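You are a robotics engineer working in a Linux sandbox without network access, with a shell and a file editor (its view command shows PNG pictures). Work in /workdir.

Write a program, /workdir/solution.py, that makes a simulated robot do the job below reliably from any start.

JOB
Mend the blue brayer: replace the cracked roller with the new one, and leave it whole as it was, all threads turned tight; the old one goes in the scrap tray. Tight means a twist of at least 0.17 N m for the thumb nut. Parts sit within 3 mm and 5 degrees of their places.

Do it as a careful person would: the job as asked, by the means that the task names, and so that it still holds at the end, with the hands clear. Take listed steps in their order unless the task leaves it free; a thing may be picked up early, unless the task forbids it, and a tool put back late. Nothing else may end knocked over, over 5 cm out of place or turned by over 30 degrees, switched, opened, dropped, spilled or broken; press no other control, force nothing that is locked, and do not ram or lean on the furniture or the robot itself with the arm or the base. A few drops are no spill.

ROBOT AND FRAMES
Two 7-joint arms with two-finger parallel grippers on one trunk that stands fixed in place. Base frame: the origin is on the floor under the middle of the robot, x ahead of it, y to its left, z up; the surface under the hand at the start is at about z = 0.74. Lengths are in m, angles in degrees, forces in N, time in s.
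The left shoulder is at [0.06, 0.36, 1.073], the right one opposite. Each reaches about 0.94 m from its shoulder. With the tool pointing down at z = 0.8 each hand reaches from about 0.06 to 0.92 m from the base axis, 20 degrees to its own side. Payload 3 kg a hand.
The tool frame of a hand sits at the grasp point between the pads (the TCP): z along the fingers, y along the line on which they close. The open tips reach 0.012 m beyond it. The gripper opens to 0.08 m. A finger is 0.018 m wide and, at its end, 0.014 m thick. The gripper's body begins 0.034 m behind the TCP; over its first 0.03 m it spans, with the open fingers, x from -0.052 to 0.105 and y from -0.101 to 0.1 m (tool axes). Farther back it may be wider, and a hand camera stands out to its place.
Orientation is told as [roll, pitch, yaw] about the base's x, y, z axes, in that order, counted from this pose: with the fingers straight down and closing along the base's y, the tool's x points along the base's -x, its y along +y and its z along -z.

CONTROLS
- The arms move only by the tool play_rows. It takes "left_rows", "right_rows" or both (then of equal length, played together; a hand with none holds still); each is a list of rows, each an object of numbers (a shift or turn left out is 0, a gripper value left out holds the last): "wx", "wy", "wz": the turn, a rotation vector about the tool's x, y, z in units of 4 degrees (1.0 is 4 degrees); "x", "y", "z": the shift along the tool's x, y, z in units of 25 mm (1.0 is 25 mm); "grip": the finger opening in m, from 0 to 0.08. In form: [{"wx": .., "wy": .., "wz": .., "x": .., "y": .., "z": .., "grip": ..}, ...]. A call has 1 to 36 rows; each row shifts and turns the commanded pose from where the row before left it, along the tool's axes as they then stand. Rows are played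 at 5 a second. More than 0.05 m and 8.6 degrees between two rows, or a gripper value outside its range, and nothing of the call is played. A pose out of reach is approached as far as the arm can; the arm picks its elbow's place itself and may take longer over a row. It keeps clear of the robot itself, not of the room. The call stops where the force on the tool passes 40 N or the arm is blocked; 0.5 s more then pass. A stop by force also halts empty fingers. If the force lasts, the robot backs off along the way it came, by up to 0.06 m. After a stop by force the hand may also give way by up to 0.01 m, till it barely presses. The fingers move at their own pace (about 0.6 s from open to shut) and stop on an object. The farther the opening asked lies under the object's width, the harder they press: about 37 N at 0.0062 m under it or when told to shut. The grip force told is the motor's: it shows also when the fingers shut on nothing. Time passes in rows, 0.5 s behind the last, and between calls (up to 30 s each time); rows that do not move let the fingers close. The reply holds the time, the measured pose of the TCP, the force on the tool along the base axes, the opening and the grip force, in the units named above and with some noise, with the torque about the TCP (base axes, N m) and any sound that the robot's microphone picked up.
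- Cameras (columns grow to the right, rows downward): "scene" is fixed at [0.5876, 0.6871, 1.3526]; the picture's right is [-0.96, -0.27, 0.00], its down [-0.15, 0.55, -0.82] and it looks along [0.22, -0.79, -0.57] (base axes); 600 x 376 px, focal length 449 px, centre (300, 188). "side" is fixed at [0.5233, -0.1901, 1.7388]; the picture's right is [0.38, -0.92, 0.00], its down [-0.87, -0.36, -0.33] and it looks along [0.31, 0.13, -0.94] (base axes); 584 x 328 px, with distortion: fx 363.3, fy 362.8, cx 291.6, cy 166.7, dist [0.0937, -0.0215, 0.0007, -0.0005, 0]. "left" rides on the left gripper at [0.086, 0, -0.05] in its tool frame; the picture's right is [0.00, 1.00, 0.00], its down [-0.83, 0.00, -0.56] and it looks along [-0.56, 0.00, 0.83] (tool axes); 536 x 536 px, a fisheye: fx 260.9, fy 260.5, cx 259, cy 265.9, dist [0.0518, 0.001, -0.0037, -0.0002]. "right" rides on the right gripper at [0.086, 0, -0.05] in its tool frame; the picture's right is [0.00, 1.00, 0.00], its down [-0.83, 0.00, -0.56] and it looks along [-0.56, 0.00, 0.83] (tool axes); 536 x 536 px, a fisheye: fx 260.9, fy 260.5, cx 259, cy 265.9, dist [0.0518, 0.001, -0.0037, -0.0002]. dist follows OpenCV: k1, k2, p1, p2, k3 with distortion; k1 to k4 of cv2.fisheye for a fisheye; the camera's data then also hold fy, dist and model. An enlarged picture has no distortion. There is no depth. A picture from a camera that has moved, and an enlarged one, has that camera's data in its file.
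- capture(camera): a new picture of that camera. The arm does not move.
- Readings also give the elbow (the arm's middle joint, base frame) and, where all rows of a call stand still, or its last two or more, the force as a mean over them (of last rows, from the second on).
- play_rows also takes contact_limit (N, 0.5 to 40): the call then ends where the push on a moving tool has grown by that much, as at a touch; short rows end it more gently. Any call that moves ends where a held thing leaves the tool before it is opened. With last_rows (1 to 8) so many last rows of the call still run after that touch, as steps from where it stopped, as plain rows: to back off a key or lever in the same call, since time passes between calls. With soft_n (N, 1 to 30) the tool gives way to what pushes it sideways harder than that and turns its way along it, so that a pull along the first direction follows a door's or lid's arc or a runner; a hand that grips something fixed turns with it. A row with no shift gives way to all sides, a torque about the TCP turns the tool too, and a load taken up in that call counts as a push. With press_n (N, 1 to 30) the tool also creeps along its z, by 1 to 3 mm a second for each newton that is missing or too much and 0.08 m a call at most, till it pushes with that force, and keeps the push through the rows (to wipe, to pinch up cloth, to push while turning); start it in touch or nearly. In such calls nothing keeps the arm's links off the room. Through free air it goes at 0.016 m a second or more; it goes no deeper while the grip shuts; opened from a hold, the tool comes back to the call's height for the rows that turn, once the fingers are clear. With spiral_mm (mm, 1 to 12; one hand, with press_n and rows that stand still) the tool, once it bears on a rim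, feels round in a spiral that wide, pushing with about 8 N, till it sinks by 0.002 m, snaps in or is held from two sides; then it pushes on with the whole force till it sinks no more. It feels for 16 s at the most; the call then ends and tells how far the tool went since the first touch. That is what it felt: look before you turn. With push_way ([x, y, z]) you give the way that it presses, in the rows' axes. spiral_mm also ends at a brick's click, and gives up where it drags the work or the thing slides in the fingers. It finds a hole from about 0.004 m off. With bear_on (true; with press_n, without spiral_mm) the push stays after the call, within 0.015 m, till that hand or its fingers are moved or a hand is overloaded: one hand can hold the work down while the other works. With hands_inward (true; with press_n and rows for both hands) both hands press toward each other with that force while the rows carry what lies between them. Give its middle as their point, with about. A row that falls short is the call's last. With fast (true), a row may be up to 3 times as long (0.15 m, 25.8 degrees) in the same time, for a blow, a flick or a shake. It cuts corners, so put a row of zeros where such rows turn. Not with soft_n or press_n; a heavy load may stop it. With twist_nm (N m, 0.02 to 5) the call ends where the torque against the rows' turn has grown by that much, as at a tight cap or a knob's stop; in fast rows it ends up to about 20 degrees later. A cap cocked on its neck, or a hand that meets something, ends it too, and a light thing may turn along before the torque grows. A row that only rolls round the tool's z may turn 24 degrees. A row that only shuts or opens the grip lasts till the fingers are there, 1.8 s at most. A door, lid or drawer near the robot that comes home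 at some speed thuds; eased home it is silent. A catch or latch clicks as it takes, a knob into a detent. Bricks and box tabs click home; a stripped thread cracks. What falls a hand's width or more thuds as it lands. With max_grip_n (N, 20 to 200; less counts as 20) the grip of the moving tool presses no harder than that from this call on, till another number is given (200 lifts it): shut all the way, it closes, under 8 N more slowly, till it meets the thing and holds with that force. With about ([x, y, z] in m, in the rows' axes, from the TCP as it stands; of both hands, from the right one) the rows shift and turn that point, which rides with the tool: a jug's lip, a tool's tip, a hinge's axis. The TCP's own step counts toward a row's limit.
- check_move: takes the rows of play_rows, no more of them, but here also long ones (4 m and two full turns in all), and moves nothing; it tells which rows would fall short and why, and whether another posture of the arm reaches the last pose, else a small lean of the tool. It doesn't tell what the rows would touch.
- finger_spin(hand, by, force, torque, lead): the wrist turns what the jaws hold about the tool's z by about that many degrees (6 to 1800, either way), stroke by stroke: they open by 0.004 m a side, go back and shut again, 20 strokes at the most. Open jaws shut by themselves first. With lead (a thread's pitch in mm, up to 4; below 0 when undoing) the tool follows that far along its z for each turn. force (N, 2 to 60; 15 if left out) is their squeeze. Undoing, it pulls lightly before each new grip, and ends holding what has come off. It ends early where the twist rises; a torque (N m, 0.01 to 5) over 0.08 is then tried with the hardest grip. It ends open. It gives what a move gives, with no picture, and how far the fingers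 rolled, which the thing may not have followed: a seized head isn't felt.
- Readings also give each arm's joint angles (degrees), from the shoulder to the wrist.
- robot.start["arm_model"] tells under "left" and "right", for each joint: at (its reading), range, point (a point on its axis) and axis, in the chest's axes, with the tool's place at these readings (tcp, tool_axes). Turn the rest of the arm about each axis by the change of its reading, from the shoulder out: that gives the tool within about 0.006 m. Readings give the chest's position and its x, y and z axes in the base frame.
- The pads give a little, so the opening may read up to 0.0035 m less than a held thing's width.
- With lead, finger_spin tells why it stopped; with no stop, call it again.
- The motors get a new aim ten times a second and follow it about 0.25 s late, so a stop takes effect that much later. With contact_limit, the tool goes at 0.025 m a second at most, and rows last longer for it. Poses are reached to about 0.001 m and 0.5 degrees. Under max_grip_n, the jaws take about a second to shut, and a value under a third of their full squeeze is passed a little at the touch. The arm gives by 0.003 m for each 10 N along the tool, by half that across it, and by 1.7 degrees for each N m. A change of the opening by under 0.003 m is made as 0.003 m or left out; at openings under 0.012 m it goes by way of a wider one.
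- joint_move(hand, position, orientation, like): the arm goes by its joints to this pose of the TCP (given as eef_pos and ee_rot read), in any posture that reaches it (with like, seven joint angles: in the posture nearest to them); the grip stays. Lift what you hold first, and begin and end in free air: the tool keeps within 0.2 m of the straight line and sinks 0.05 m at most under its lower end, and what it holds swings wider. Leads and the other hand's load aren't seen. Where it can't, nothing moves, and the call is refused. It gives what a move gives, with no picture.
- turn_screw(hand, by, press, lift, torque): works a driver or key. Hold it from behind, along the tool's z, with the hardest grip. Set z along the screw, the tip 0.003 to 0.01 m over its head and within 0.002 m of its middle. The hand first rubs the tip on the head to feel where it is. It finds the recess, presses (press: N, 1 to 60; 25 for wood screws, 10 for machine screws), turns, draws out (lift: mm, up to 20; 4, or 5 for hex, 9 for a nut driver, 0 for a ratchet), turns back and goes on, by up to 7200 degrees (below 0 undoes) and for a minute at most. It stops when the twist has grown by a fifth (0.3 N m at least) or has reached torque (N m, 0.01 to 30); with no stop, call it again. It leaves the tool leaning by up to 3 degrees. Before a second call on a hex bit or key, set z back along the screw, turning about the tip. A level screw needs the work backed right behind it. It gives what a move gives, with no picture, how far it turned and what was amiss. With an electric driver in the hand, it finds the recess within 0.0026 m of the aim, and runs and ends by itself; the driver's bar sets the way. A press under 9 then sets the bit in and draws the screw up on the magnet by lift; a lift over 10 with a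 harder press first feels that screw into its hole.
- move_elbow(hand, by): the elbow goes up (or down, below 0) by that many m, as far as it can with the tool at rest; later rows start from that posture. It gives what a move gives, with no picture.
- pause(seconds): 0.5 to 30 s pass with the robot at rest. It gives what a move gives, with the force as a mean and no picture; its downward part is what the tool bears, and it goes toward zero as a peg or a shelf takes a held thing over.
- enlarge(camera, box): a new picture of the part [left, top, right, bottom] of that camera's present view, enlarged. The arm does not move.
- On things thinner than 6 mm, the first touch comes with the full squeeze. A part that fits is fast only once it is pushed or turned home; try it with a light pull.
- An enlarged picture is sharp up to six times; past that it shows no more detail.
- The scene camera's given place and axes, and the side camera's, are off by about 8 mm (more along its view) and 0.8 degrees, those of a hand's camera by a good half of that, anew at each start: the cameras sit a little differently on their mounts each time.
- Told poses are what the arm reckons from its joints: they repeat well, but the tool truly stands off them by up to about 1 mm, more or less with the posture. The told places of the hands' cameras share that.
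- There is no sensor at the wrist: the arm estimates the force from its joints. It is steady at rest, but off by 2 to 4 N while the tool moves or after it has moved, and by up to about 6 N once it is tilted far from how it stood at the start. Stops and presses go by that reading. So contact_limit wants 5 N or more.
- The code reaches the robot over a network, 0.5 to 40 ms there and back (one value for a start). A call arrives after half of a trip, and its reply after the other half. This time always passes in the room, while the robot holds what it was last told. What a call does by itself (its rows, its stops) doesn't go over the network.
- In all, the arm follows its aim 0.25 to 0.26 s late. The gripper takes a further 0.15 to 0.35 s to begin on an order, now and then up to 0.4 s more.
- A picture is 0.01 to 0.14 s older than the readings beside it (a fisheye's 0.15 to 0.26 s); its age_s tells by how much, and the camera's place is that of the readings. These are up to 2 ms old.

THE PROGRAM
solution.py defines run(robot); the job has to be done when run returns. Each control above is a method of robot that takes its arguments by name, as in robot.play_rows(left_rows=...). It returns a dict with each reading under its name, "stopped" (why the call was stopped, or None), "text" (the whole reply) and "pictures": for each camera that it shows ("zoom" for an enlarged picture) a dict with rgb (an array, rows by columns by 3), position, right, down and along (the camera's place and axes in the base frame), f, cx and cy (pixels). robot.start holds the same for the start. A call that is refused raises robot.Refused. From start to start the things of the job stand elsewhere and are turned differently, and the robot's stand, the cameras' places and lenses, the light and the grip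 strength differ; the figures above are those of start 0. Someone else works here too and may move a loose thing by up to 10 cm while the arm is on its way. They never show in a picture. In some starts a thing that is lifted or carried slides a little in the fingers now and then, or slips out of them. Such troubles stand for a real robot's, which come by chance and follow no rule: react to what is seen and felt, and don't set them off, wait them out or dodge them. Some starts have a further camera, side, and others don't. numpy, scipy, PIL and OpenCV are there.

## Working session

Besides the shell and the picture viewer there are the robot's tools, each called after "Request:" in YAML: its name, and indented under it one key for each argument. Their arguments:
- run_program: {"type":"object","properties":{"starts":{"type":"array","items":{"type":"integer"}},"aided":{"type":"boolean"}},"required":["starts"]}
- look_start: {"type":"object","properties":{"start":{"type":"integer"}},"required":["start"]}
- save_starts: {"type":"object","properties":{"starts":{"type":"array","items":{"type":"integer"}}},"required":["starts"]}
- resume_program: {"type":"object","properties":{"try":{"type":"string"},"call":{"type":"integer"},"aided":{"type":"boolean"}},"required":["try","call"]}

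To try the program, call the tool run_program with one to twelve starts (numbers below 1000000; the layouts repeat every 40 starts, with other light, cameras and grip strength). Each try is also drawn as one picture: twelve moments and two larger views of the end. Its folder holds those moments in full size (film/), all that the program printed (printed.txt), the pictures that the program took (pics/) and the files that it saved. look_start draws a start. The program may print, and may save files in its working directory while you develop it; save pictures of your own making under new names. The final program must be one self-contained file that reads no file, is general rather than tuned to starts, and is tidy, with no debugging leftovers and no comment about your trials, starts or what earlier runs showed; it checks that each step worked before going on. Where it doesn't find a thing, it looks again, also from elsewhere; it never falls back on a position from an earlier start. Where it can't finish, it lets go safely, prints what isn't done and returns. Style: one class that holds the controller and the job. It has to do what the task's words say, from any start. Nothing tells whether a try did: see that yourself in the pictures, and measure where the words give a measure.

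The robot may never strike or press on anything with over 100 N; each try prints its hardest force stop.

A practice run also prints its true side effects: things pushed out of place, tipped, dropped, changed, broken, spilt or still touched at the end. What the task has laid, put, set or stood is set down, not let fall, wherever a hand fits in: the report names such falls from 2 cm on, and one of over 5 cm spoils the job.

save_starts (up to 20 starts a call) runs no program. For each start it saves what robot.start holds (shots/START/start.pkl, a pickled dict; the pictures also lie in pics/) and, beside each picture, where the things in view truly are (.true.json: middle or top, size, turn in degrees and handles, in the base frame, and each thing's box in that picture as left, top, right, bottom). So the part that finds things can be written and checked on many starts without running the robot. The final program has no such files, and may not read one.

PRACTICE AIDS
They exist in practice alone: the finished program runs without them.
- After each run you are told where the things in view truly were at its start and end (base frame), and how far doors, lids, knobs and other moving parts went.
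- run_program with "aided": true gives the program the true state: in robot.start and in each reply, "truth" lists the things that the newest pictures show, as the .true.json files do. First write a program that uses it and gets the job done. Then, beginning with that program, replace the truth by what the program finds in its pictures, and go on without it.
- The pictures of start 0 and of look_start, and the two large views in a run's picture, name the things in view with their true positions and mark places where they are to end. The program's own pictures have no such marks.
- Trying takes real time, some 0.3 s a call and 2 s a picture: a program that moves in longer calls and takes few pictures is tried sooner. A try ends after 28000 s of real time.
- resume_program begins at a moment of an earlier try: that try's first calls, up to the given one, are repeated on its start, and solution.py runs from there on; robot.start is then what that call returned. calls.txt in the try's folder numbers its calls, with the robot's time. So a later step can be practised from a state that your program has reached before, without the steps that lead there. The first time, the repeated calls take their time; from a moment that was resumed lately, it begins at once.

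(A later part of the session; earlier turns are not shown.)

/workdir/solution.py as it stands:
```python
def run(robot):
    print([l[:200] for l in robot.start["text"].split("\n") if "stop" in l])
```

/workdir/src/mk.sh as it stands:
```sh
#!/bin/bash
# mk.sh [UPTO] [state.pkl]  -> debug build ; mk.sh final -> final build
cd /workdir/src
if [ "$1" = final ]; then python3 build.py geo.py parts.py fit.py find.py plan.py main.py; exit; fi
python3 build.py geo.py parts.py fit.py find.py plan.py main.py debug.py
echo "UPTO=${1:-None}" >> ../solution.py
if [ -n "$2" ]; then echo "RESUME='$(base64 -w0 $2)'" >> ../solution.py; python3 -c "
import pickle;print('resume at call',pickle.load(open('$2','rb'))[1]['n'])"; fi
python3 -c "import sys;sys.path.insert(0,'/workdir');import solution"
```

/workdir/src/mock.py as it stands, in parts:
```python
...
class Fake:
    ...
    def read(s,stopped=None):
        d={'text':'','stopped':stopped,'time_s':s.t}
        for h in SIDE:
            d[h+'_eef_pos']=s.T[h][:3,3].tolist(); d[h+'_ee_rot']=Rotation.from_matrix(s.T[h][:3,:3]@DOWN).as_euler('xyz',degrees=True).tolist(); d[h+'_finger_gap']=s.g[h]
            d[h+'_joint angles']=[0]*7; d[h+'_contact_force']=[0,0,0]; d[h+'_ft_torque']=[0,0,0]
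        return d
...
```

```bash
cd /workdir/runs; python3 - <<'EOF'
def rd(d):
    L=[l.split() for l in open(d+'/calls.txt')]
    t=[0]+[float(l[1]) for l in L]
    return [(l[3],b-a,int(l[0]),b) for l,a,b in zip(L,t,t[1:])]
def show(d,a,b):
    print(d,' '.join('%d:%s%.1f'%(x[2],x[0][:2].upper() if x[0]!='play_rows' else '',x[1]) for x in rd(d)[a-1:b]));print()
show('051_start540',120,285)
show('052_start540',119,284)
show('051_start543',400,600)
EOF
```

```text
051_start540 120:PA1.0 121:EN0.0 122:3.2 123:1.5 124:3.3 125:1.7 126:3.3 127:1.7 128:2.3 129:PA1.0 130:EN0.0 131:3.2 132:1.7 133:3.5 134:1.7 135:4.1 136:1.7 137:3.6 138:1.7 139:4.2 140:1.8 141:3.9 142:1.7 143:4.1 144:1.8 145:3.7 146:1.7 147:4.4 148:1.7 149:4.1 150:1.7 151:4.1 152:1.7 153:4.0 154:1.7 155:3.7 156:1.7 157:3.5 158:1.7 159:4.1 160:1.7 161:4.2 162:1.7 163:3.5 164:1.8 165:3.5 166:1.9 167:1.7 168:PA1.0 169:EN0.0 170:1.4 171:1.2 172:PA1.1 173:EN0.0 174:12.7 175:PA1.0 176:EN0.0 177:1.0 178:0.7 179:0.7 180:1.5 181:1.4 182:1.3 183:PA1.1 184:EN0.0 185:2.8 186:PA1.0 187:EN0.0 188:EN0.1 189:1.4 190:0.7 191:0.7 192:3.3 193:1.3 194:PA1.0 195:EN0.0 196:2.6 197:1.5 198:3.9 199:1.8 200:3.4 201:1.7 202:2.7 203:PA1.0 204:EN0.0 205:2.7 206:1.7 207:4.2 208:1.7 209:3.3 210:1.7 211:3.5 212:1.7 213:4.1 214:1.8 215:3.9 216:1.7 217:3.8 218:1.8 219:3.8 220:1.9 221:3.5 222:1.7 223:3.9 224:1.7 225:4.1 226:1.7 227:3.5 228:1.7 229:4.0 230:1.7 231:3.7 232:1.6 233:3.5 234:1.7 235:3.7 236:1.7 237:3.3 238:1.7 239:3.7 240:1.7 241:2.5 242:PA1.0 243:EN0.0 244:1.4 245:1.3 246:PA1.0 247:EN0.0 248:13.1 249:PA1.0 250:EN0.0 251:0.8 252:0.7 253:0.7 254:1.6 255:1.4 256:1.3 257:PA1.0 258:EN0.0 259:2.9 260:3.3 261:PA1.0 262:EN0.0 263:EN0.1 264:1.0 265:0.7 266:0.7 267:3.1 268:1.1 269:21.0 270:0.7 271:PA1.0 272:EN0.0 273:EN0.0 274:0.9 275:0.7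 276:0.7 277:1.6 278:1.5 279:1.3 280:PA1.0 281:EN0.0 282:EN0.0 283:3.5 284:1.2 285:1.3

052_start540 119:PA1.1 120:EN0.0 121:3.1 122:1.5 123:3.3 124:1.7 125:3.5 126:1.7 127:1.9 128:PA1.0 129:EN0.1 130:3.3 131:1.7 132:3.6 133:1.7 134:3.5 135:1.6 136:3.3 137:1.7 138:4.1 139:1.7 140:3.5 141:1.7 142:3.3 143:1.5 144:3.7 145:1.7 146:3.5 147:1.7 148:3.5 149:1.7 150:3.7 151:1.7 152:3.3 153:1.8 154:3.3 155:1.8 156:3.5 157:1.8 158:3.7 159:1.8 160:3.7 161:1.7 162:3.3 163:1.7 164:3.7 165:1.7 166:1.9 167:PA1.0 168:EN0.0 169:1.4 170:1.3 171:PA1.0 172:EN0.1 173:12.8 174:PA1.0 175:EN0.1 176:0.8 177:0.7 178:0.7 179:1.5 180:1.9 181:1.3 182:PA1.0 183:EN0.0 184:4.3 185:PA1.0 186:EN0.0 187:EN0.0 188:1.1 189:0.8 190:0.8 191:3.1 192:1.3 193:PA1.0 194:EN0.0 195:2.7 196:1.5 197:3.3 198:1.7 199:3.3 200:1.7 201:2.8 202:PA1.0 203:EN0.0 204:2.7 205:1.7 206:3.7 207:1.7 208:4.0 209:1.7 210:3.5 211:1.7 212:3.9 213:1.7 214:3.5 215:1.7 216:4.1 217:1.9 218:3.5 219:1.7 220:3.3 221:1.7 222:3.7 223:1.7 224:4.2 225:1.7 226:3.5 227:1.8 228:3.3 229:1.7 230:3.7 231:1.7 232:3.7 233:1.7 234:4.1 235:1.8 236:3.7 237:1.7 238:3.7 239:1.7 240:2.6 241:PA1.0 242:EN0.0 243:1.3 244:1.3 245:PA1.0 246:EN0.0 247:13.0 248:PA1.0 249:EN0.0 250:0.8 251:0.7 252:0.7 253:1.5 254:1.1 255:1.3 256:PA1.0 257:EN0.0 258:2.9 259:3.3 260:PA1.0 261:EN0.0 262:EN0.0 263:1.1 264:0.7 265:0.7 266:3.3 267:1.1 268:21.0 269:0.7 270:PA1.0 271:EN0.0 272:EN0.1 273:0.8 274:0.8 275:0.7 276:1.5 277:1.1 278:1.3 279:PA1.0 280:EN0.0 281:EN0.0 282:3.6 283:1.5 284:1.3

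051_start543 400:PA1.1 401:EN0.1 402:0.9 403:0.8 404:3.3 405:1.6 406:14.3 407:PA1.0 408:EN0.0 409:EN0.1 410:EN0.0 411:1.2 412:1.4 413:0.7 414:0.7 415:PA1.0 416:EN0.1 417:EN0.0 418:EN0.0 419:1.2 420:1.8 421:1.1 422:1.3 423:PA1.1 424:EN0.0 425:EN0.0 426:1.6 427:4.1 428:PA1.0 429:EN0.0 430:EN0.1 431:0.9 432:0.8 433:0.7 434:3.1 435:1.2 436:17.9 437:0.8 438:0.8 439:0.8 440:PA1.0 441:EN0.0 442:EN0.0 443:1.2 444:0.8 445:0.7 446:0.7 447:0.8 448:0.7 449:PA1.0 450:EN0.0 451:EN0.1 452:1.2 453:0.7 454:0.8 455:1.9 456:1.2 457:1.3 458:PA1.0 459:EN0.1 460:EN0.0 461:1.5 462:3.0 463:PA1.0 464:EN0.0 465:0.9 466:0.7 467:0.7 468:3.2 469:1.1 470:11.2 471:0.8 472:0.7 473:0.7 474:PA1.0 475:EN0.1 476:0.9 477:0.7 478:0.8 479:0.7 480:0.8 481:0.7 482:PA1.0 483:EN0.0 484:1.0 485:0.7 486:0.7 487:7.0 488:2.0 489:2.1 490:PA1.0 491:EN0.0 492:3.1 493:1.7 494:4.2 495:1.7 496:3.7 497:1.8 498:3.8 499:1.7 500:4.1 501:2.0 502:3.9 503:1.7 504:3.9 505:1.8 506:2.1 507:PA1.0 508:EN0.0 509:3.0 510:1.8 511:4.4 512:1.8 513:3.5 514:1.7 515:4.2 516:1.7 517:4.2 518:1.7 519:3.8 520:1.7 521:3.7 522:1.7 523:2.8 524:PA1.0 525:EN0.0 526:2.8 527:2.8 528:3.4 529:2.5 530:4.0 531:2.5 532:3.9 533:2.6 534:3.1 535:2.7 536:3.6 537:2.5 538:3.5 539:2.8 540:2.3 541:PA1.0 542:EN0.0 543:2.6 544:0.8 545:2.3 546:0.9 547:2.5 548:0.9 549:1.1 550:1.5 551:4.0 552:PA1.0 553:EN0.0 554:0.9 555:0.7 556:0.8 557:3.3 558:1.3 559:6.5 560:0.7 561:0.7 562:0.7 563:PA1.1 564:EN0.0 565:1.0 566:0.9 567:0.7 568:0.7 569:0.8 570:0.7 571:PA1.0 572:EN0.0 573:1.0 574:0.7 575:0.8 576:5.7 577:1.4 578:1.7 579:PA1.0 580:EN0.0 581:3.4 582:1.8 583:4.1 584:1.7 585:4.3 586:1.8 587:4.1 588:1.8 589:3.9 590:1.7 591:3.7 592:1.7 593:3.9 594:1.8 595:2.3 596:PA1.0 597:EN0.1 598:3.3 599:1.8 600:4.3
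```

Request:
resume_program:
  try: "051_start540"
  call: 120
  aided: true

```text
start 540: the program ran to its end; ended at 182 s after 0 calls; force stops 0; side effects: br frame is still touched; picture: runs/059_start540/film.png
truly, at the start (base frame, m): brayer frame middle [0.76, -0.094, 0.766], turned 31.0 degrees; new roller middle [0.899, -0.327, 0.77], turned -19.0 degrees; keeper plate middle [0.793, -0.15, 0.786], turned 31.0 degrees; thumb nut middle [0.739, -0.156, 0.789], turned 31.0 degrees; thumb nut middle [0.825, -0.105, 0.789], turned 31.0 degrees; cracked roller middle [0.803, -0.166, 0.77], turned 31.0 degrees; scrap top [0.81, 0.2, 0.744], turned -87.0 degrees; scrap tray middle [0.81, 0.2, 0.755], turned -87.0 degrees; roller cradle middle [0.886, -0.365, 0.758], turned -19.0 degrees
truly, at the end (base frame, m): brayer frame middle [0.724, -0.088, 0.766], turned 0.0 degrees; new roller middle [0.754, -0.467, 0.762], turned 0.0 degrees; keeper plate middle [0.724, -0.153, 0.786], turned 0.0 degrees; thumb nut middle [0.674, -0.13, 0.789], turned 0.0 degrees; thumb nut middle [0.774, -0.13, 0.789], turned 0.0 degrees; cracked roller middle [0.724, -0.172, 0.77], turned 0.0 degrees; scrap top [0.81, 0.2, 0.744], turned -87.0 degrees; scrap tray middle [0.81, 0.2, 0.755], turned -87.0 degrees; roller cradle middle [0.886, -0.366, 0.758], turned -19.0 degrees; leaflet middle [1.094, -0.063, 0.873], turned -87.0 degrees
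[]
```

Request:
resume_program:
  try: "051_start540"
  call: 196
  aided: true

```text
start 540: the program ran to its end; ended at 343 s after 0 calls; force stops 0; side effects: br frame is still touched; br nut1 is still touched; picture: runs/060_start540/film.png
truly, at the start (base frame, m): brayer frame middle [0.76, -0.094, 0.766], turned 31.0 degrees; new roller middle [0.899, -0.327, 0.77], turned -19.0 degrees; keeper plate middle [0.793, -0.15, 0.786], turned 31.0 degrees; thumb nut middle [0.739, -0.156, 0.789], turned 31.0 degrees; thumb nut middle [0.825, -0.105, 0.789], turned 31.0 degrees; cracked roller middle [0.803, -0.166, 0.77], turned 31.0 degrees; scrap top [0.81, 0.2, 0.744], turned -87.0 degrees; scrap tray middle [0.81, 0.2, 0.755], turned -87.0 degrees; roller cradle middle [0.886, -0.365, 0.758], turned -19.0 degrees
truly, at the end (base frame, m): brayer frame middle [0.724, -0.088, 0.766], turned 0.0 degrees; new roller middle [0.754, -0.467, 0.762], turned 0.0 degrees; keeper plate middle [0.724, -0.152, 0.786], turned 0.0 degrees; thumb nut middle [0.733, -0.345, 0.748], turned -72.0 degrees; thumb nut middle [0.774, -0.13, 0.789], turned 0.0 degrees; cracked roller middle [0.723, -0.171, 0.771], turned 0.0 degrees; scrap top [0.81, 0.2, 0.744], turned -87.0 degrees; scrap tray middle [0.81, 0.2, 0.755], turned -87.0 degrees; roller cradle middle [0.886, -0.366, 0.758], turned -19.0 degrees; leaflet middle [1.094, -0.063, 0.873], turned -87.0 degrees
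[]
```

Request:
resume_program:
  try: "051_start540"
  call: 243
  aided: true

```text
start 540: the program ran to its end; ended at 459 s after 0 calls; force stops 0; side effects: br frame is still touched; picture: runs/061_start540/film.png
truly, at the start (base frame, m): brayer frame middle [0.76, -0.094, 0.766], turned 31.0 degrees; new roller middle [0.899, -0.327, 0.77], turned -19.0 degrees; keeper plate middle [0.793, -0.15, 0.786], turned 31.0 degrees; thumb nut middle [0.739, -0.156, 0.789], turned 31.0 degrees; thumb nut middle [0.825, -0.105, 0.789], turned 31.0 degrees; cracked roller middle [0.803, -0.166, 0.77], turned 31.0 degrees; scrap top [0.81, 0.2, 0.744], turned -87.0 degrees; scrap tray middle [0.81, 0.2, 0.755], turned -87.0 degrees; roller cradle middle [0.886, -0.365, 0.758], turned -19.0 degrees
truly, at the end (base frame, m): brayer frame middle [0.724, -0.088, 0.766], turned 0.0 degrees; new roller middle [0.754, -0.467, 0.762], turned 0.0 degrees; keeper plate middle [0.723, -0.151, 0.786], turned 0.0 degrees; thumb nut middle [0.733, -0.345, 0.748], turned -72.0 degrees; thumb nut middle [0.774, -0.129, 0.795], turned 14.0 degrees; cracked roller middle [0.723, -0.171, 0.771], turned 0.0 degrees; scrap top [0.81, 0.2, 0.744], turned -87.0 degrees; scrap tray middle [0.81, 0.2, 0.755], turned -87.0 degrees; roller cradle middle [0.886, -0.366, 0.758], turned -19.0 degrees; leaflet middle [1.094, -0.063, 0.873], turned -87.0 degrees
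[]
```

Request:
resume_program:
  try: "051_start540"
  call: 268
  aided: true

```text
start 540: the program ran to its end; ended at 498 s after 0 calls; force stops 0; side effects: br frame is still touched; br keeper is still touched; picture: runs/062_start540/film.png
truly, at the start (base frame, m): brayer frame middle [0.76, -0.094, 0.766], turned 31.0 degrees; new roller middle [0.899, -0.327, 0.77], turned -19.0 degrees; keeper plate middle [0.793, -0.15, 0.786], turned 31.0 degrees; thumb nut middle [0.739, -0.156, 0.789], turned 31.0 degrees; thumb nut middle [0.825, -0.105, 0.789], turned 31.0 degrees; cracked roller middle [0.803, -0.166, 0.77], turned 31.0 degrees; scrap top [0.81, 0.2, 0.744], turned -87.0 degrees; scrap tray middle [0.81, 0.2, 0.755], turned -87.0 degrees; roller cradle middle [0.886, -0.365, 0.758], turned -19.0 degrees
truly, at the end (base frame, m): brayer frame middle [0.724, -0.088, 0.766], turned 0.0 degrees; new roller middle [0.754, -0.467, 0.762], turned 0.0 degrees; keeper plate middle [0.723, -0.152, 0.786], turned 0.0 degrees; thumb nut middle [0.733, -0.345, 0.748], turned -72.0 degrees; thumb nut middle [0.674, -0.324, 0.748], turned -76.0 degrees; cracked roller middle [0.723, -0.172, 0.771], turned 0.0 degrees; scrap top [0.81, 0.2, 0.744], turned -87.0 degrees; scrap tray middle [0.81, 0.2, 0.755], turned -87.0 degrees; roller cradle middle [0.886, -0.366, 0.758], turned -19.0 degrees; leaflet middle [1.094, -0.063, 0.873], turned -87.0 degrees
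[]
```

Request:
resume_program:
  try: "051_start540"
  call: 248
  aided: true

```text
start 540: the program ran to its end; ended at 476 s after 0 calls; force stops 0; side effects: br frame is still touched; br nut1 is still touched; picture: runs/063_start540/film.png
truly, at the start (base frame, m): brayer frame middle [0.76, -0.094, 0.766], turned 31.0 degrees; new roller middle [0.899, -0.327, 0.77], turned -19.0 degrees; keeper plate middle [0.793, -0.15, 0.786], turned 31.0 degrees; thumb nut middle [0.739, -0.156, 0.789], turned 31.0 degrees; thumb nut middle [0.825, -0.105, 0.789], turned 31.0 degrees; cracked roller middle [0.803, -0.166, 0.77], turned 31.0 degrees; scrap top [0.81, 0.2, 0.744], turned -87.0 degrees; scrap tray middle [0.81, 0.2, 0.755], turned -87.0 degrees; roller cradle middle [0.886, -0.365, 0.758], turned -19.0 degrees
truly, at the end (base frame, m): brayer frame middle [0.724, -0.088, 0.766], turned 0.0 degrees; new roller middle [0.754, -0.467, 0.762], turned 0.0 degrees; keeper plate middle [0.723, -0.152, 0.786], turned 0.0 degrees; thumb nut middle [0.733, -0.345, 0.748], turned -72.0 degrees; thumb nut middle [0.678, -0.324, 0.752], turned -73.0 degrees; cracked roller middle [0.723, -0.172, 0.771], turned 0.0 degrees; scrap top [0.81, 0.2, 0.744], turned -87.0 degrees; roller cradle middle [0.886, -0.366, 0.758], turned -19.0 degrees; scrap tray middle [0.81, 0.2, 0.755], turned -87.0 degrees; leaflet middle [1.094, -0.063, 0.873], turned -87.0 degrees
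[]
```

Request:
resume_program:
  try: "051_start540"
  call: 277
  aided: true

```text
start 540: the program ran to its end; ended at 525 s after 0 calls; force stops 0; side effects: br frame is still touched; br keeper is still touched; picture: runs/064_start540/film.png
truly, at the start (base frame, m): brayer frame middle [0.76, -0.094, 0.766], turned 31.0 degrees; new roller middle [0.899, -0.327, 0.77], turned -19.0 degrees; keeper plate middle [0.793, -0.15, 0.786], turned 31.0 degrees; thumb nut middle [0.739, -0.156, 0.789], turned 31.0 degrees; thumb nut middle [0.825, -0.105, 0.789], turned 31.0 degrees; cracked roller middle [0.803, -0.166, 0.77], turned 31.0 degrees; scrap top [0.81, 0.2, 0.744], turned -87.0 degrees; scrap tray middle [0.81, 0.2, 0.755], turned -87.0 degrees; roller cradle middle [0.886, -0.365, 0.758], turned -19.0 degrees
truly, at the end (base frame, m): brayer frame middle [0.723, -0.088, 0.766], turned 0.0 degrees; new roller middle [0.754, -0.467, 0.762], turned 0.0 degrees; keeper plate middle [0.735, -0.566, 0.75], turned 0.0 degrees; thumb nut middle [0.733, -0.345, 0.748], turned -72.0 degrees; thumb nut middle [0.674, -0.324, 0.748], turned -76.0 degrees; cracked roller middle [0.722, -0.171, 0.771], turned 0.0 degrees; scrap top [0.81, 0.2, 0.744], turned -87.0 degrees; scrap tray middle [0.81, 0.2, 0.755], turned -87.0 degrees; roller cradle middle [0.886, -0.366, 0.758], turned -19.0 degrees; leaflet middle [1.094, -0.063, 0.873], turned -87.0 degrees
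["stopped in row 5 (right hand): the force on the tool changed by as much as was asked; the commanded pose now lies on the row's line, as far along as the tool got"]
```

Request:
resume_program:
  try: "051_start540"
  call: 269
  aided: true

```text
start 540: the program ran to its end; ended at 519 s after 0 calls; force stops 0; side effects: br frame is still touched; br keeper is still touched; picture: runs/065_start540/film.png
truly, at the start (base frame, m): brayer frame middle [0.76, -0.094, 0.766], turned 31.0 degrees; new roller middle [0.899, -0.327, 0.77], turned -19.0 degrees; keeper plate middle [0.793, -0.15, 0.786], turned 31.0 degrees; thumb nut middle [0.739, -0.156, 0.789], turned 31.0 degrees; thumb nut middle [0.825, -0.105, 0.789], turned 31.0 degrees; cracked roller middle [0.803, -0.166, 0.77], turned 31.0 degrees; scrap top [0.81, 0.2, 0.744], turned -87.0 degrees; scrap tray middle [0.81, 0.2, 0.755], turned -87.0 degrees; roller cradle middle [0.886, -0.365, 0.758], turned -19.0 degrees
truly, at the end (base frame, m): brayer frame middle [0.723, -0.088, 0.766], turned 0.0 degrees; new roller middle [0.754, -0.467, 0.762], turned 0.0 degrees; keeper plate middle [0.735, -0.566, 0.76], turned 0.0 degrees; thumb nut middle [0.733, -0.345, 0.748], turned -72.0 degrees; thumb nut middle [0.674, -0.324, 0.748], turned -76.0 degrees; cracked roller middle [0.722, -0.171, 0.771], turned 0.0 degrees; scrap top [0.81, 0.2, 0.744], turned -87.0 degrees; scrap tray middle [0.81, 0.2, 0.755], turned -87.0 degrees; roller cradle middle [0.886, -0.366, 0.758], turned -19.0 degrees; leaflet middle [1.094, -0.063, 0.873], turned -87.0 degrees
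[]
```

Request:
resume_program:
  try: "051_start540"
  call: 286
  aided: true

```text
start 540: the program ran to its end; ended at 566 s after 0 calls; force stops 1, the hardest at 40 N; side effects: none; picture: runs/066_start540/film.png
truly, at the start (base frame, m): brayer frame middle [0.76, -0.094, 0.766], turned 31.0 degrees; new roller middle [0.899, -0.327, 0.77], turned -19.0 degrees; keeper plate middle [0.793, -0.15, 0.786], turned 31.0 degrees; thumb nut middle [0.739, -0.156, 0.789], turned 31.0 degrees; thumb nut middle [0.825, -0.105, 0.789], turned 31.0 degrees; cracked roller middle [0.803, -0.166, 0.77], turned 31.0 degrees; scrap top [0.81, 0.2, 0.744], turned -87.0 degrees; scrap tray middle [0.81, 0.2, 0.755], turned -87.0 degrees; roller cradle middle [0.886, -0.365, 0.758], turned -19.0 degrees
truly, at the end (base frame, m): brayer frame middle [0.723, -0.088, 0.766], turned 0.0 degrees; new roller middle [0.754, -0.467, 0.762], turned 0.0 degrees; keeper plate middle [0.734, -0.567, 0.75], turned 0.0 degrees; thumb nut middle [0.733, -0.345, 0.748], turned -62.0 degrees; thumb nut middle [0.674, -0.324, 0.748], turned -74.0 degrees; cracked roller middle [0.723, -0.172, 0.77], turned 0.0 degrees; scrap top [0.81, 0.2, 0.744], turned -87.0 degrees; scrap tray middle [0.81, 0.2, 0.755], turned -87.0 degrees; roller cradle middle [0.886, -0.366, 0.758], turned -19.0 degrees; leaflet middle [1.094, -0.063, 0.873], turned -87.0 degrees
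['stops so far: 1, the hardest at 40 N']
```

Request:
resume_program:
  try: "051_start540"
  call: 284
  aided: true

```text
start 540: the program ran to its end; ended at 533 s after 0 calls; force stops 0; side effects: none; picture: runs/067_start540/film.png
truly, at the start (base frame, m): brayer frame middle [0.76, -0.094, 0.766], turned 31.0 degrees; new roller middle [0.899, -0.327, 0.77], turned -19.0 degrees; keeper plate middle [0.793, -0.15, 0.786], turned 31.0 degrees; thumb nut middle [0.739, -0.156, 0.789], turned 31.0 degrees; thumb nut middle [0.825, -0.105, 0.789], turned 31.0 degrees; cracked roller middle [0.803, -0.166, 0.77], turned 31.0 degrees; scrap top [0.81, 0.2, 0.744], turned -87.0 degrees; scrap tray middle [0.81, 0.2, 0.755], turned -87.0 degrees; roller cradle middle [0.886, -0.365, 0.758], turned -19.0 degrees
truly, at the end (base frame, m): brayer frame middle [0.723, -0.088, 0.766], turned 0.0 degrees; new roller middle [0.754, -0.467, 0.762], turned 0.0 degrees; keeper plate middle [0.735, -0.566, 0.75], turned 0.0 degrees; thumb nut middle [0.733, -0.345, 0.748], turned -72.0 degrees; thumb nut middle [0.674, -0.324, 0.748], turned -76.0 degrees; cracked roller middle [0.722, -0.171, 0.77], turned 0.0 degrees; scrap top [0.81, 0.2, 0.744], turned -87.0 degrees; scrap tray middle [0.81, 0.2, 0.755], turned -87.0 degrees; roller cradle middle [0.886, -0.366, 0.758], turned -19.0 degrees; leaflet middle [1.094, -0.063, 0.873], turned -87.0 degrees
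[]
```

```bash
cd /workdir/src && ./mk.sh final && cmp /workdir/solution.py old/solution_final_b.py && echo SAME
```

```text
SAME
```

Request:
run_program:
  starts: [544,545,546,547,548,549,550,551,552,553,554,555]
  aided: false

```text
start 544: the program ran to its end; ended at 1016 s after 565 calls; force stops 0; side effects: none; picture: runs/068_start544/film.png
truly, at the start (base frame, m): brayer frame middle [0.68, -0.121, 0.766], turned -30.0 degrees; new roller middle [0.596, -0.29, 0.762], turned -8.0 degrees; keeper plate middle [0.647, -0.176, 0.786], turned -30.0 degrees; thumb nut middle [0.615, -0.132, 0.789], turned -30.0 degrees; thumb nut middle [0.702, -0.182, 0.789], turned -30.0 degrees; cracked roller middle [0.638, -0.193, 0.77], turned -30.0 degrees; scrap top [0.71, 0.15, 0.744], turned -87.0 degrees; scrap tray middle [0.71, 0.15, 0.755], turned -87.0 degrees; roller cradle middle [0.71, -0.39, 0.758], turned 0.0 degrees
truly, at the end (base frame, m): brayer frame middle [0.68, -0.12, 0.766], turned -30.0 degrees; new roller middle [0.638, -0.193, 0.77], turned -30.0 degrees; keeper plate middle [0.648, -0.176, 0.786], turned -30.0 degrees; thumb nut middle [0.615, -0.131, 0.789], turned -47.0 degrees; thumb nut middle [0.702, -0.181, 0.789], turned -51.0 degrees; cracked roller middle [0.713, 0.147, 0.766], turned 3.0 degrees; scrap top [0.71, 0.15, 0.744], turned -87.0 degrees; roller cradle middle [0.71, -0.39, 0.758], turned 0.0 degrees; scrap tray middle [0.71, 0.15, 0.755], turned -87.0 degrees
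The brayer is mended and the cracked roller lies in the scrap tray.

start 545: the program ran to its end; ended at 1078 s after 585 calls; force stops 0; side effects: none; picture: runs/068_start545/film.png
truly, at the start (base frame, m): brayer frame middle [0.75, -0.059, 0.766], turned -22.0 degrees; new roller middle [0.58, -0.269, 0.762], turned -74.0 degrees; keeper plate middle [0.725, -0.118, 0.786], turned -22.0 degrees; thumb nut middle [0.688, -0.079, 0.789], turned -22.0 degrees; thumb nut middle [0.78, -0.116, 0.789], turned -22.0 degrees; cracked roller middle [0.718, -0.136, 0.77], turned -22.0 degrees; scrap top [0.71, 0.15, 0.744], turned -87.0 degrees; scrap tray middle [0.71, 0.15, 0.755], turned -87.0 degrees; roller cradle middle [0.71, -0.39, 0.758], turned 0.0 degrees
truly, at the end (base frame, m): brayer frame middle [0.75, -0.058, 0.766], turned -22.0 degrees; new roller middle [0.718, -0.136, 0.77], turned -23.0 degrees; keeper plate middle [0.725, -0.118, 0.786], turned -23.0 degrees; thumb nut middle [0.688, -0.078, 0.789], turned -39.0 degrees; thumb nut middle [0.78, -0.116, 0.789], turned -14.0 degrees; cracked roller middle [0.712, 0.148, 0.766], turned 3.0 degrees; scrap top [0.71, 0.151, 0.744], turned -87.0 degrees; roller cradle middle [0.71, -0.39, 0.758], turned 0.0 degrees; scrap tray middle [0.71, 0.151, 0.755], turned -87.0 degrees
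The brayer is mended and the cracked roller lies in the scrap tray.

start 546: the program ran to its end; ended at 1115 s after 622 calls; force stops 0; side effects: none; picture: runs/068_start546/film.png
truly, at the start (base frame, m): brayer frame middle [0.719, -0.143, 0.766], turned 19.0 degrees; new roller middle [0.862, -0.207, 0.762], turned -91.0 degrees; keeper plate middle [0.739, -0.204, 0.786], turned 19.0 degrees; thumb nut middle [0.685, -0.199, 0.789], turned 19.0 degrees; thumb nut middle [0.78, -0.167, 0.789], turned 19.0 degrees; cracked roller middle [0.746, -0.223, 0.77], turned 19.0 degrees; scrap top [0.76, 0.15, 0.744], turned -87.0 degrees; scrap tray middle [0.76, 0.15, 0.755], turned -87.0 degrees; roller cradle middle [0.76, -0.39, 0.758], turned 0.0 degrees
truly, at the end (base frame, m): brayer frame middle [0.718, -0.143, 0.766], turned 19.0 degrees; new roller middle [0.746, -0.223, 0.77], turned -161.0 degrees; keeper plate middle [0.74, -0.204, 0.786], turned 19.0 degrees; thumb nut middle [0.684, -0.199, 0.789], turned 5.0 degrees; thumb nut middle [0.779, -0.167, 0.789], turned -6.0 degrees; cracked roller middle [0.761, 0.148, 0.766], turned 3.0 degrees; scrap top [0.76, 0.15, 0.744], turned -87.0 degrees; roller cradle middle [0.76, -0.39, 0.758], turned 0.0 degrees; scrap tray middle [0.76, 0.15, 0.755], turned -87.0 degrees
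The brayer is mended and the cracked roller lies in the scrap tray.

start 547: the program ran to its end; ended at 1046 s after 573 calls; force stops 0; side effects: none; picture: runs/068_start547/film.png
truly, at the start (base frame, m): brayer frame middle [0.721, 0.016, 0.766], turned -38.0 degrees; new roller middle [0.622, -0.179, 0.762], turned 15.0 degrees; keeper plate middle [0.682, -0.035, 0.786], turned -38.0 degrees; thumb nut middle [0.656, 0.014, 0.789], turned -38.0 degrees; thumb nut middle [0.735, -0.048, 0.789], turned -38.0 degrees; cracked roller middle [0.67, -0.05, 0.77], turned -38.0 degrees; scrap top [0.71, 0.25, 0.744], turned -87.0 degrees; roller cradle middle [0.71, -0.29, 0.758], turned 0.0 degrees; scrap tray middle [0.71, 0.25, 0.755], turned -87.0 degrees
truly, at the end (base frame, m): brayer frame middle [0.722, 0.016, 0.766], turned -39.0 degrees; new roller middle [0.67, -0.05, 0.77], turned -39.0 degrees; keeper plate middle [0.683, -0.036, 0.786], turned -38.0 degrees; thumb nut middle [0.657, 0.014, 0.789], turned -55.0 degrees; thumb nut middle [0.735, -0.048, 0.789], turned 80.0 degrees; cracked roller middle [0.711, 0.249, 0.766], turned 3.0 degrees; scrap top [0.71, 0.25, 0.744], turned -87.0 degrees; roller cradle middle [0.71, -0.29, 0.758], turned 0.0 degrees; scrap tray middle [0.71, 0.25, 0.755], turned -87.0 degrees
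The brayer is mended and the cracked roller lies in the scrap tray.

start 548: the program ran to its end; ended at 1045 s after 573 calls; force stops 0; side effects: none; picture: runs/068_start548/film.png
truly, at the start (base frame, m): brayer frame middle [0.752, 0.05, 0.766], turned 5.0 degrees; new roller middle [0.778, -0.129, 0.762], turned 3.0 degrees; keeper plate middle [0.758, -0.014, 0.786], turned 5.0 degrees; thumb nut middle [0.706, 0.004, 0.789], turned 5.0 degrees; thumb nut middle [0.806, 0.013, 0.789], turned 5.0 degrees; cracked roller middle [0.76, -0.033, 0.77], turned 5.0 degrees; scrap top [0.76, 0.3, 0.744], turned -87.0 degrees; roller cradle middle [0.76, -0.24, 0.758], turned 0.0 degrees; scrap tray middle [0.76, 0.3, 0.755], turned -87.0 degrees
truly, at the end (base frame, m): brayer frame middle [0.752, 0.05, 0.766], turned 5.0 degrees; new roller middle [0.76, -0.033, 0.77], turned 5.0 degrees; keeper plate middle [0.759, -0.015, 0.786], turned 5.0 degrees; thumb nut middle [0.706, 0.004, 0.789], turned -12.0 degrees; thumb nut middle [0.806, 0.013, 0.789], turned 0.0 degrees; cracked roller middle [0.764, 0.298, 0.766], turned 3.0 degrees; scrap top [0.76, 0.3, 0.744], turned -87.0 degrees; scrap tray middle [0.76, 0.3, 0.755], turned -87.0 degrees; roller cradle middle [0.76, -0.24, 0.758], turned 0.0 degrees
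The brayer is mended and the cracked roller lies in the scrap tray.

start 549: the program ran to its end; ended at 1206 s after 661 calls; force stops 0; side effects: none; picture: runs/068_start549/film.png
truly, at the start (base frame, m): brayer frame middle [0.691, 0.023, 0.766], turned 1.0 degrees; new roller middle [0.825, 0.087, 0.762], turned -96.0 degrees; keeper plate middle [0.692, -0.042, 0.786], turned 1.0 degrees; thumb nut middle [0.642, -0.02, 0.789], turned 1.0 degrees; thumb nut middle [0.742, -0.018, 0.789], turned 1.0 degrees; cracked roller middle [0.693, -0.061, 0.77], turned 1.0 degrees; scrap top [0.76, 0.25, 0.744], turned -87.0 degrees; scrap tray middle [0.76, 0.25, 0.755], turned -87.0 degrees; roller cradle middle [0.76, -0.29, 0.758], turned 0.0 degrees
truly, at the end (base frame, m): brayer frame middle [0.691, 0.023, 0.766], turned 1.0 degrees; new roller middle [0.694, -0.061, 0.77], turned -179.0 degrees; keeper plate middle [0.693, -0.041, 0.786], turned 1.0 degrees; thumb nut middle [0.642, -0.02, 0.789], turned -107.0 degrees; thumb nut middle [0.742, -0.018, 0.789], turned 41.0 degrees; cracked roller middle [0.76, 0.252, 0.766], turned 3.0 degrees; scrap top [0.76, 0.25, 0.744], turned -87.0 degrees; roller cradle middle [0.76, -0.29, 0.758], turned 0.0 degrees; scrap tray middle [0.76, 0.25, 0.755], turned -87.0 degrees
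The brayer is mended and the cracked roller lies in the scrap tray.

start 550: the program ran to its end; ended at 1036 s after 564 calls; force stops 0; side effects: none; picture: runs/068_start550/film.png
truly, at the start (base frame, m): brayer frame middle [0.745, -0.058, 0.766], turned -21.0 degrees; new roller middle [0.741, -0.232, 0.762], turned 179.0 degrees; keeper plate middle [0.722, -0.118, 0.786], turned -21.0 degrees; thumb nut middle [0.683, -0.079, 0.789], turned -21.0 degrees; thumb nut middle [0.776, -0.115, 0.789], turned -21.0 degrees; cracked roller middle [0.715, -0.137, 0.77], turned -21.0 degrees; scrap top [0.76, 0.2, 0.744], turned -87.0 degrees; roller cradle middle [0.76, -0.34, 0.758], turned 0.0 degrees; scrap tray middle [0.76, 0.2, 0.755], turned -87.0 degrees
truly, at the end (base frame, m): brayer frame middle [0.745, -0.058, 0.766], turned -21.0 degrees; new roller middle [0.715, -0.137, 0.77], turned 159.0 degrees; keeper plate middle [0.723, -0.118, 0.786], turned -21.0 degrees; thumb nut middle [0.683, -0.079, 0.789], turned 85.0 degrees; thumb nut middle [0.777, -0.115, 0.789], turned -13.0 degrees; cracked roller middle [0.763, 0.198, 0.766], turned 3.0 degrees; scrap top [0.76, 0.2, 0.744], turned -87.0 degrees; roller cradle middle [0.76, -0.34, 0.758], turned 0.0 degrees; scrap tray middle [0.76, 0.2, 0.755], turned -87.0 degrees
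The brayer is mended and the cracked roller lies in the scrap tray.

start 551: the program ran to its end; ended at 1084 s after 597 calls; force stops 0; side effects: none; picture: runs/068_start551/film.png
truly, at the start (base frame, m): brayer frame middle [0.737, -0.188, 0.766], turned 11.0 degrees; new roller middle [0.753, -0.344, 0.77], turned 1.0 degrees; keeper plate middle [0.75, -0.252, 0.786], turned 11.0 degrees; thumb nut middle [0.696, -0.239, 0.789], turned 11.0 degrees; thumb nut middle [0.794, -0.22, 0.789], turned 11.0 degrees; cracked roller middle [0.753, -0.271, 0.77], turned 11.0 degrees; scrap top [0.71, 0.15, 0.744], turned -87.0 degrees; scrap tray middle [0.71, 0.15, 0.755], turned -87.0 degrees; roller cradle middle [0.754, -0.384, 0.758], turned 1.0 degrees
truly, at the end (base frame, m): brayer frame middle [0.737, -0.189, 0.766], turned 11.0 degrees; new roller middle [0.754, -0.271, 0.77], turned 11.0 degrees; keeper plate middle [0.751, -0.253, 0.786], turned 11.0 degrees; thumb nut middle [0.696, -0.24, 0.789], turned -8.0 degrees; thumb nut middle [0.795, -0.221, 0.789], turned 20.0 degrees; cracked roller middle [0.71, 0.152, 0.766], turned 3.0 degrees; scrap top [0.71, 0.151, 0.744], turned -87.0 degrees; roller cradle middle [0.754, -0.384, 0.758], turned 1.0 degrees; scrap tray middle [0.71, 0.151, 0.755], turned -87.0 degrees
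The brayer is mended and the cracked roller lies in the scrap tray.

start 552: the program ran to its end; ended at 966 s after 523 calls; force stops 0; side effects: none; picture: runs/068_start552/film.png
truly, at the start (base frame, m): brayer frame middle [0.671, -0.039, 0.766], turned -13.0 degrees; new roller middle [0.773, -0.271, 0.77], turned -10.0 degrees; keeper plate middle [0.656, -0.101, 0.786], turned -13.0 degrees; thumb nut middle [0.613, -0.068, 0.789], turned -13.0 degrees; thumb nut middle [0.71, -0.091, 0.789], turned -13.0 degrees; cracked roller middle [0.652, -0.12, 0.77], turned -13.0 degrees; scrap top [0.71, 0.25, 0.744], turned -87.0 degrees; scrap tray middle [0.71, 0.25, 0.755], turned -87.0 degrees; roller cradle middle [0.766, -0.311, 0.758], turned -10.0 degrees
truly, at the end (base frame, m): brayer frame middle [0.672, -0.038, 0.766], turned -14.0 degrees; new roller middle [0.652, -0.12, 0.77], turned -14.0 degrees; keeper plate middle [0.656, -0.101, 0.786], turned -14.0 degrees; thumb nut middle [0.614, -0.067, 0.789], turned -31.0 degrees; thumb nut middle [0.711, -0.091, 0.789], turned -11.0 degrees; cracked roller middle [0.71, 0.256, 0.766], turned 3.0 degrees; scrap top [0.71, 0.25, 0.744], turned -87.0 degrees; roller cradle middle [0.766, -0.31, 0.758], turned -10.0 degrees; scrap tray middle [0.71, 0.25, 0.755], turned -87.0 degrees
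The brayer is mended and the cracked roller lies in the scrap tray.

start 553: the program ran to its end; ended at 1216 s after 687 calls; force stops 0; side effects: none; picture: runs/068_start553/film.png
truly, at the start (base frame, m): brayer frame middle [0.711, -0.066, 0.766], turned 25.0 degrees; new roller middle [0.798, -0.308, 0.768], turned 124.0 degrees; keeper plate middle [0.738, -0.124, 0.786], turned 25.0 degrees; thumb nut middle [0.683, -0.125, 0.789], turned 25.0 degrees; thumb nut middle [0.774, -0.083, 0.789], turned 25.0 degrees; cracked roller middle [0.746, -0.142, 0.77], turned 25.0 degrees; scrap top [0.76, 0.25, 0.744], turned -87.0 degrees; roller cradle middle [0.807, -0.3, 0.758], turned 8.0 degrees; scrap tray middle [0.76, 0.25, 0.755], turned -87.0 degrees
truly, at the end (base frame, m): brayer frame middle [0.711, -0.066, 0.766], turned 25.0 degrees; new roller middle [0.747, -0.142, 0.77], turned 25.0 degrees; keeper plate middle [0.74, -0.124, 0.786], turned 25.0 degrees; thumb nut middle [0.684, -0.125, 0.789], turned 12.0 degrees; thumb nut middle [0.775, -0.083, 0.789], turned 14.0 degrees; cracked roller middle [0.76, 0.25, 0.766], turned 3.0 degrees; scrap top [0.76, 0.25, 0.744], turned -87.0 degrees; roller cradle middle [0.806, -0.299, 0.758], turned 8.0 degrees; scrap tray middle [0.76, 0.25, 0.755], turned -87.0 degrees
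The brayer is mended and the cracked roller lies in the scrap tray.

start 554: the program ran to its end; ended at 1079 s after 600 calls; force stops 0; side effects: none; picture: runs/068_start554/film.png
truly, at the start (base frame, m): brayer frame middle [0.655, 0.037, 0.766], turned 11.0 degrees; new roller middle [0.638, -0.348, 0.768], turned -109.0 degrees; keeper plate middle [0.668, -0.026, 0.786], turned 11.0 degrees; thumb nut middle [0.614, -0.014, 0.789], turned 11.0 degrees; thumb nut middle [0.712, 0.006, 0.789], turned 11.0 degrees; cracked roller middle [0.671, -0.045, 0.77], turned 11.0 degrees; scrap top [0.71, 0.25, 0.744], turned -87.0 degrees; scrap tray middle [0.71, 0.25, 0.755], turned -87.0 degrees; roller cradle middle [0.63, -0.318, 0.758], turned -14.0 degrees
truly, at the end (base frame, m): brayer frame middle [0.656, 0.037, 0.766], turned 11.0 degrees; new roller middle [0.672, -0.045, 0.77], turned -169.0 degrees; keeper plate middle [0.669, -0.026, 0.786], turned 11.0 degrees; thumb nut middle [0.615, -0.014, 0.789], turned 25.0 degrees; thumb nut middle [0.713, 0.006, 0.789], turned 110.0 degrees; cracked roller middle [0.71, 0.248, 0.766], turned 3.0 degrees; scrap top [0.71, 0.25, 0.744], turned -87.0 degrees; roller cradle middle [0.63, -0.318, 0.758], turned -14.0 degrees; scrap tray middle [0.71, 0.25, 0.755], turned -87.0 degrees
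The brayer is mended and the cracked roller lies in the scrap tray.

start 555: the program ran to its end; ended at 1178 s after 655 calls; force stops 0; side effects: none; picture: runs/068_start555/film.png
truly, at the start (base frame, m): brayer frame middle [0.735, 0.001, 0.766], turned 42.0 degrees; new roller middle [0.677, -0.187, 0.762], turned 171.0 degrees; keeper plate middle [0.778, -0.047, 0.786], turned 42.0 degrees; thumb nut middle [0.726, -0.064, 0.789], turned 42.0 degrees; thumb nut middle [0.801, 0.003, 0.789], turned 42.0 degrees; cracked roller middle [0.791, -0.062, 0.77], turned 42.0 degrees; scrap top [0.76, 0.2, 0.744], turned -87.0 degrees; roller cradle middle [0.76, -0.34, 0.758], turned 0.0 degrees; scrap tray middle [0.76, 0.2, 0.755], turned -87.0 degrees
truly, at the end (base frame, m): brayer frame middle [0.736, 0.0, 0.766], turned 41.0 degrees; new roller middle [0.791, -0.063, 0.77], turned -139.0 degrees; keeper plate middle [0.779, -0.048, 0.786], turned 42.0 degrees; thumb nut middle [0.726, -0.064, 0.789], turned 37.0 degrees; thumb nut middle [0.801, 0.002, 0.789], turned 54.0 degrees; cracked roller middle [0.76, 0.204, 0.766], turned 3.0 degrees; scrap top [0.76, 0.2, 0.744], turned -87.0 degrees; roller cradle middle [0.76, -0.34, 0.758], turned 0.0 degrees; scrap tray middle [0.76, 0.2, 0.755], turned -87.0 degrees
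The brayer is mended and the cracked roller lies in the scrap tray.
```

```bash
cd /workdir/runs; python3 - <<'EOF'
import glob
for d in sorted(glob.glob('049_start*')+glob.glob('051_start*')+glob.glob('068_start*')):
    L=[l.split() for l in open(d+'/calls.txt')]
    t=[0]+[float(l[1]) for l in L]
    C=[(l[3],b-a,int(l[0])) for l,a,b in zip(L,t,t[1:])]
    caps=[c[2] for c in C if c[0]=='capture' and c[2]>52]
    probes=[C[i][2] for i in range(2,len(C)-6) if C[i-1][0]=='enlarge' and all(C[i+k][0]=='play_rows' for k in range(6))
            and all(1.8<C[i+k][1]<4.2 for k in (0,2,4)) and all(C[i+k][1]<1.35 for k in (1,3,5))]
    print(d,'later searches at',caps,'| three short probes at',probes)
EOF
cmp /workdir/solution.py /workdir/src/old/solution_final_b.py && echo SAME; grep -n "open(\|pickle\|truth\|start [0-9]\|trial\|debug" /workdir/solution.py
```

```text
049_start520 later searches at [] | three short probes at [502, 589]
049_start521 later searches at [] | three short probes at [444, 531]
049_start522 later searches at [481] | three short probes at [468, 562]
049_start523 later searches at [] | three short probes at [472, 559]
049_start524 later searches at [] | three short probes at [462, 547]
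049_start525 later searches at [] | three short probes at [466, 554]
049_start526 later searches at [464] | three short probes at [438, 552]
049_start527 later searches at [302] | three short probes at [514, 603]
049_start528 later searches at [155, 304, 332, 426, 482] | three short probes at [573, 660]
049_start529 later searches at [] | three short probes at [472, 557]
049_start530 later searches at [305] | three short probes at [454, 535]
049_start531 later searches at [96, 469] | three short probes at [562]
051_start532 later searches at [293, 481] | three short probes at [455]
051_start533 later searches at [] | three short probes at [478, 567]
051_start534 later searches at [62, 79, 95] | three short probes at [479, 567]
051_start535 later searches at [544] | three short probes at [430, 517]
051_start536 later searches at [] | three short probes at [447, 531]
051_start537 later searches at [] | three short probes at [449, 542]
051_start538 later searches at [420, 564] | three short probes at [551, 648]
051_start539 later searches at [] | three short probes at [449, 534]
051_start540 later searches at [357] | three short probes at [508, 607]
051_start541 later searches at [382, 405] | three short probes at [493, 582]
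051_start542 later searches at [381, 421] | three short probes at [550, 637]
051_start543 later searches at [191, 342] | three short probes at [543, 632]
068_start544 later searches at [] | three short probes at [447, 530]
068_start545 later searches at [] | three short probes at [464, 551]
068_start546 later searches at [] | three short probes at [499, 588]
068_start547 later searches at [] | three short probes at [451, 540]
068_start548 later searches at [] | three short probes at [455, 542]
068_start549 later searches at [253] | three short probes at [543, 629]
068_start550 later searches at [] | three short probes at [440, 529]
068_start551 later searches at [254] | three short probes at [476, 562]
068_start552 later searches at [] | three short probes at [424, 511]
068_start553 later searches at [337, 369] | three short probes at [567, 653]
068_start554 later searches at [] | three short probes at [479, 565]
068_start555 later searches at [277, 441] | three short probes at [535, 618]
SAME
```

View /workdir/runs/068_start549/film.png

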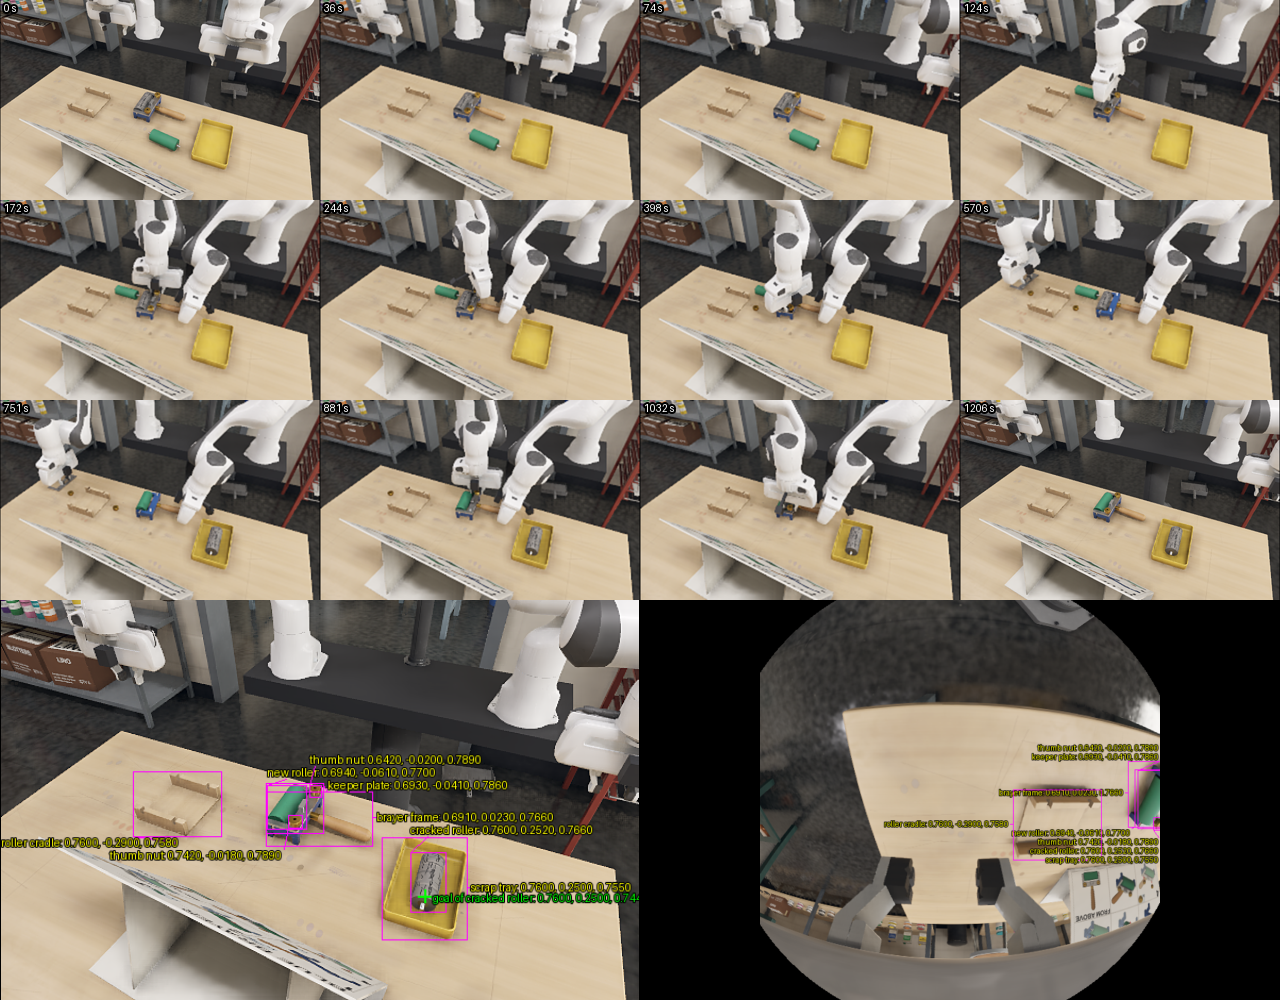

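```bash
cd /workdir/runs; python3 - <<'EOF'
def rd(d):
    L=[l.split() for l in open(d+'/calls.txt')]
    t=[0]+[float(l[1]) for l in L]
    return [(l[3],b-a,int(l[0]),b) for l,a,b in zip(L,t,t[1:])]
def show(d,a,b):
    print(d,' '.join('%d:%s%.1f'%(x[2],x[0][:2].upper() if x[0]!='play_rows' else '',x[1]) for x in rd(d)[a-1:b]));print()
show('049_start531',425,470)
show('051_start532',600,663)
EOF
python3 -c "import ast;ast.parse(open('/workdir/solution.py').read());print('parses')"; tail -3 /workdir/solution.py
```

```text
049_start531 425:3.1 426:1.1 427:19.2 428:0.7 429:0.7 430:0.8 431:PA1.0 432:EN0.0 433:EN0.0 434:1.1 435:0.7 436:0.7 437:0.9 438:0.8 439:0.7 440:PA1.0 441:EN0.0 442:EN0.0 443:1.1 444:2.0 445:1.1 446:1.3 447:PA1.0 448:EN0.1 449:EN0.0 450:1.5 451:3.3 452:PA1.0 453:EN0.1 454:0.8 455:0.7 456:0.7 457:3.3 458:1.2 459:1.4 460:1.1 461:1.3 462:2.0 463:1.1 464:1.4 465:1.6 466:3.7 467:1.7 468:PA1.0 469:CA0.0 470:PA1.5

051_start532 600:1.7 601:3.8 602:1.7 603:4.1 604:1.7 605:3.9 606:1.9 607:3.7 608:1.9 609:2.0 610:PA1.0 611:EN0.0 612:3.2 613:2.7 614:3.7 615:2.7 616:4.1 617:2.8 618:3.5 619:2.7 620:3.6 621:2.5 622:3.5 623:2.6 624:3.3 625:2.7 626:2.0 627:PA1.0 628:EN0.0 629:3.0 630:1.7 631:2.4 632:1.6 633:2.6 634:0.8 635:1.6 636:1.4 637:5.2 638:1.1 639:1.3 640:1.0 641:4.1 642:3.1 643:PA1.1 644:EN0.0 645:EN0.0 646:1.1 647:0.7 648:3.4 649:1.1 650:2.7 651:PA1.0 652:EN0.0 653:EN0.1 654:1.0 655:0.8 656:0.7 657:1.5 658:1.6 659:1.3 660:PA1.0 661:EN0.1 662:EN0.0 663:3.5

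parses

def run(robot):
    Mender(robot).run()
```

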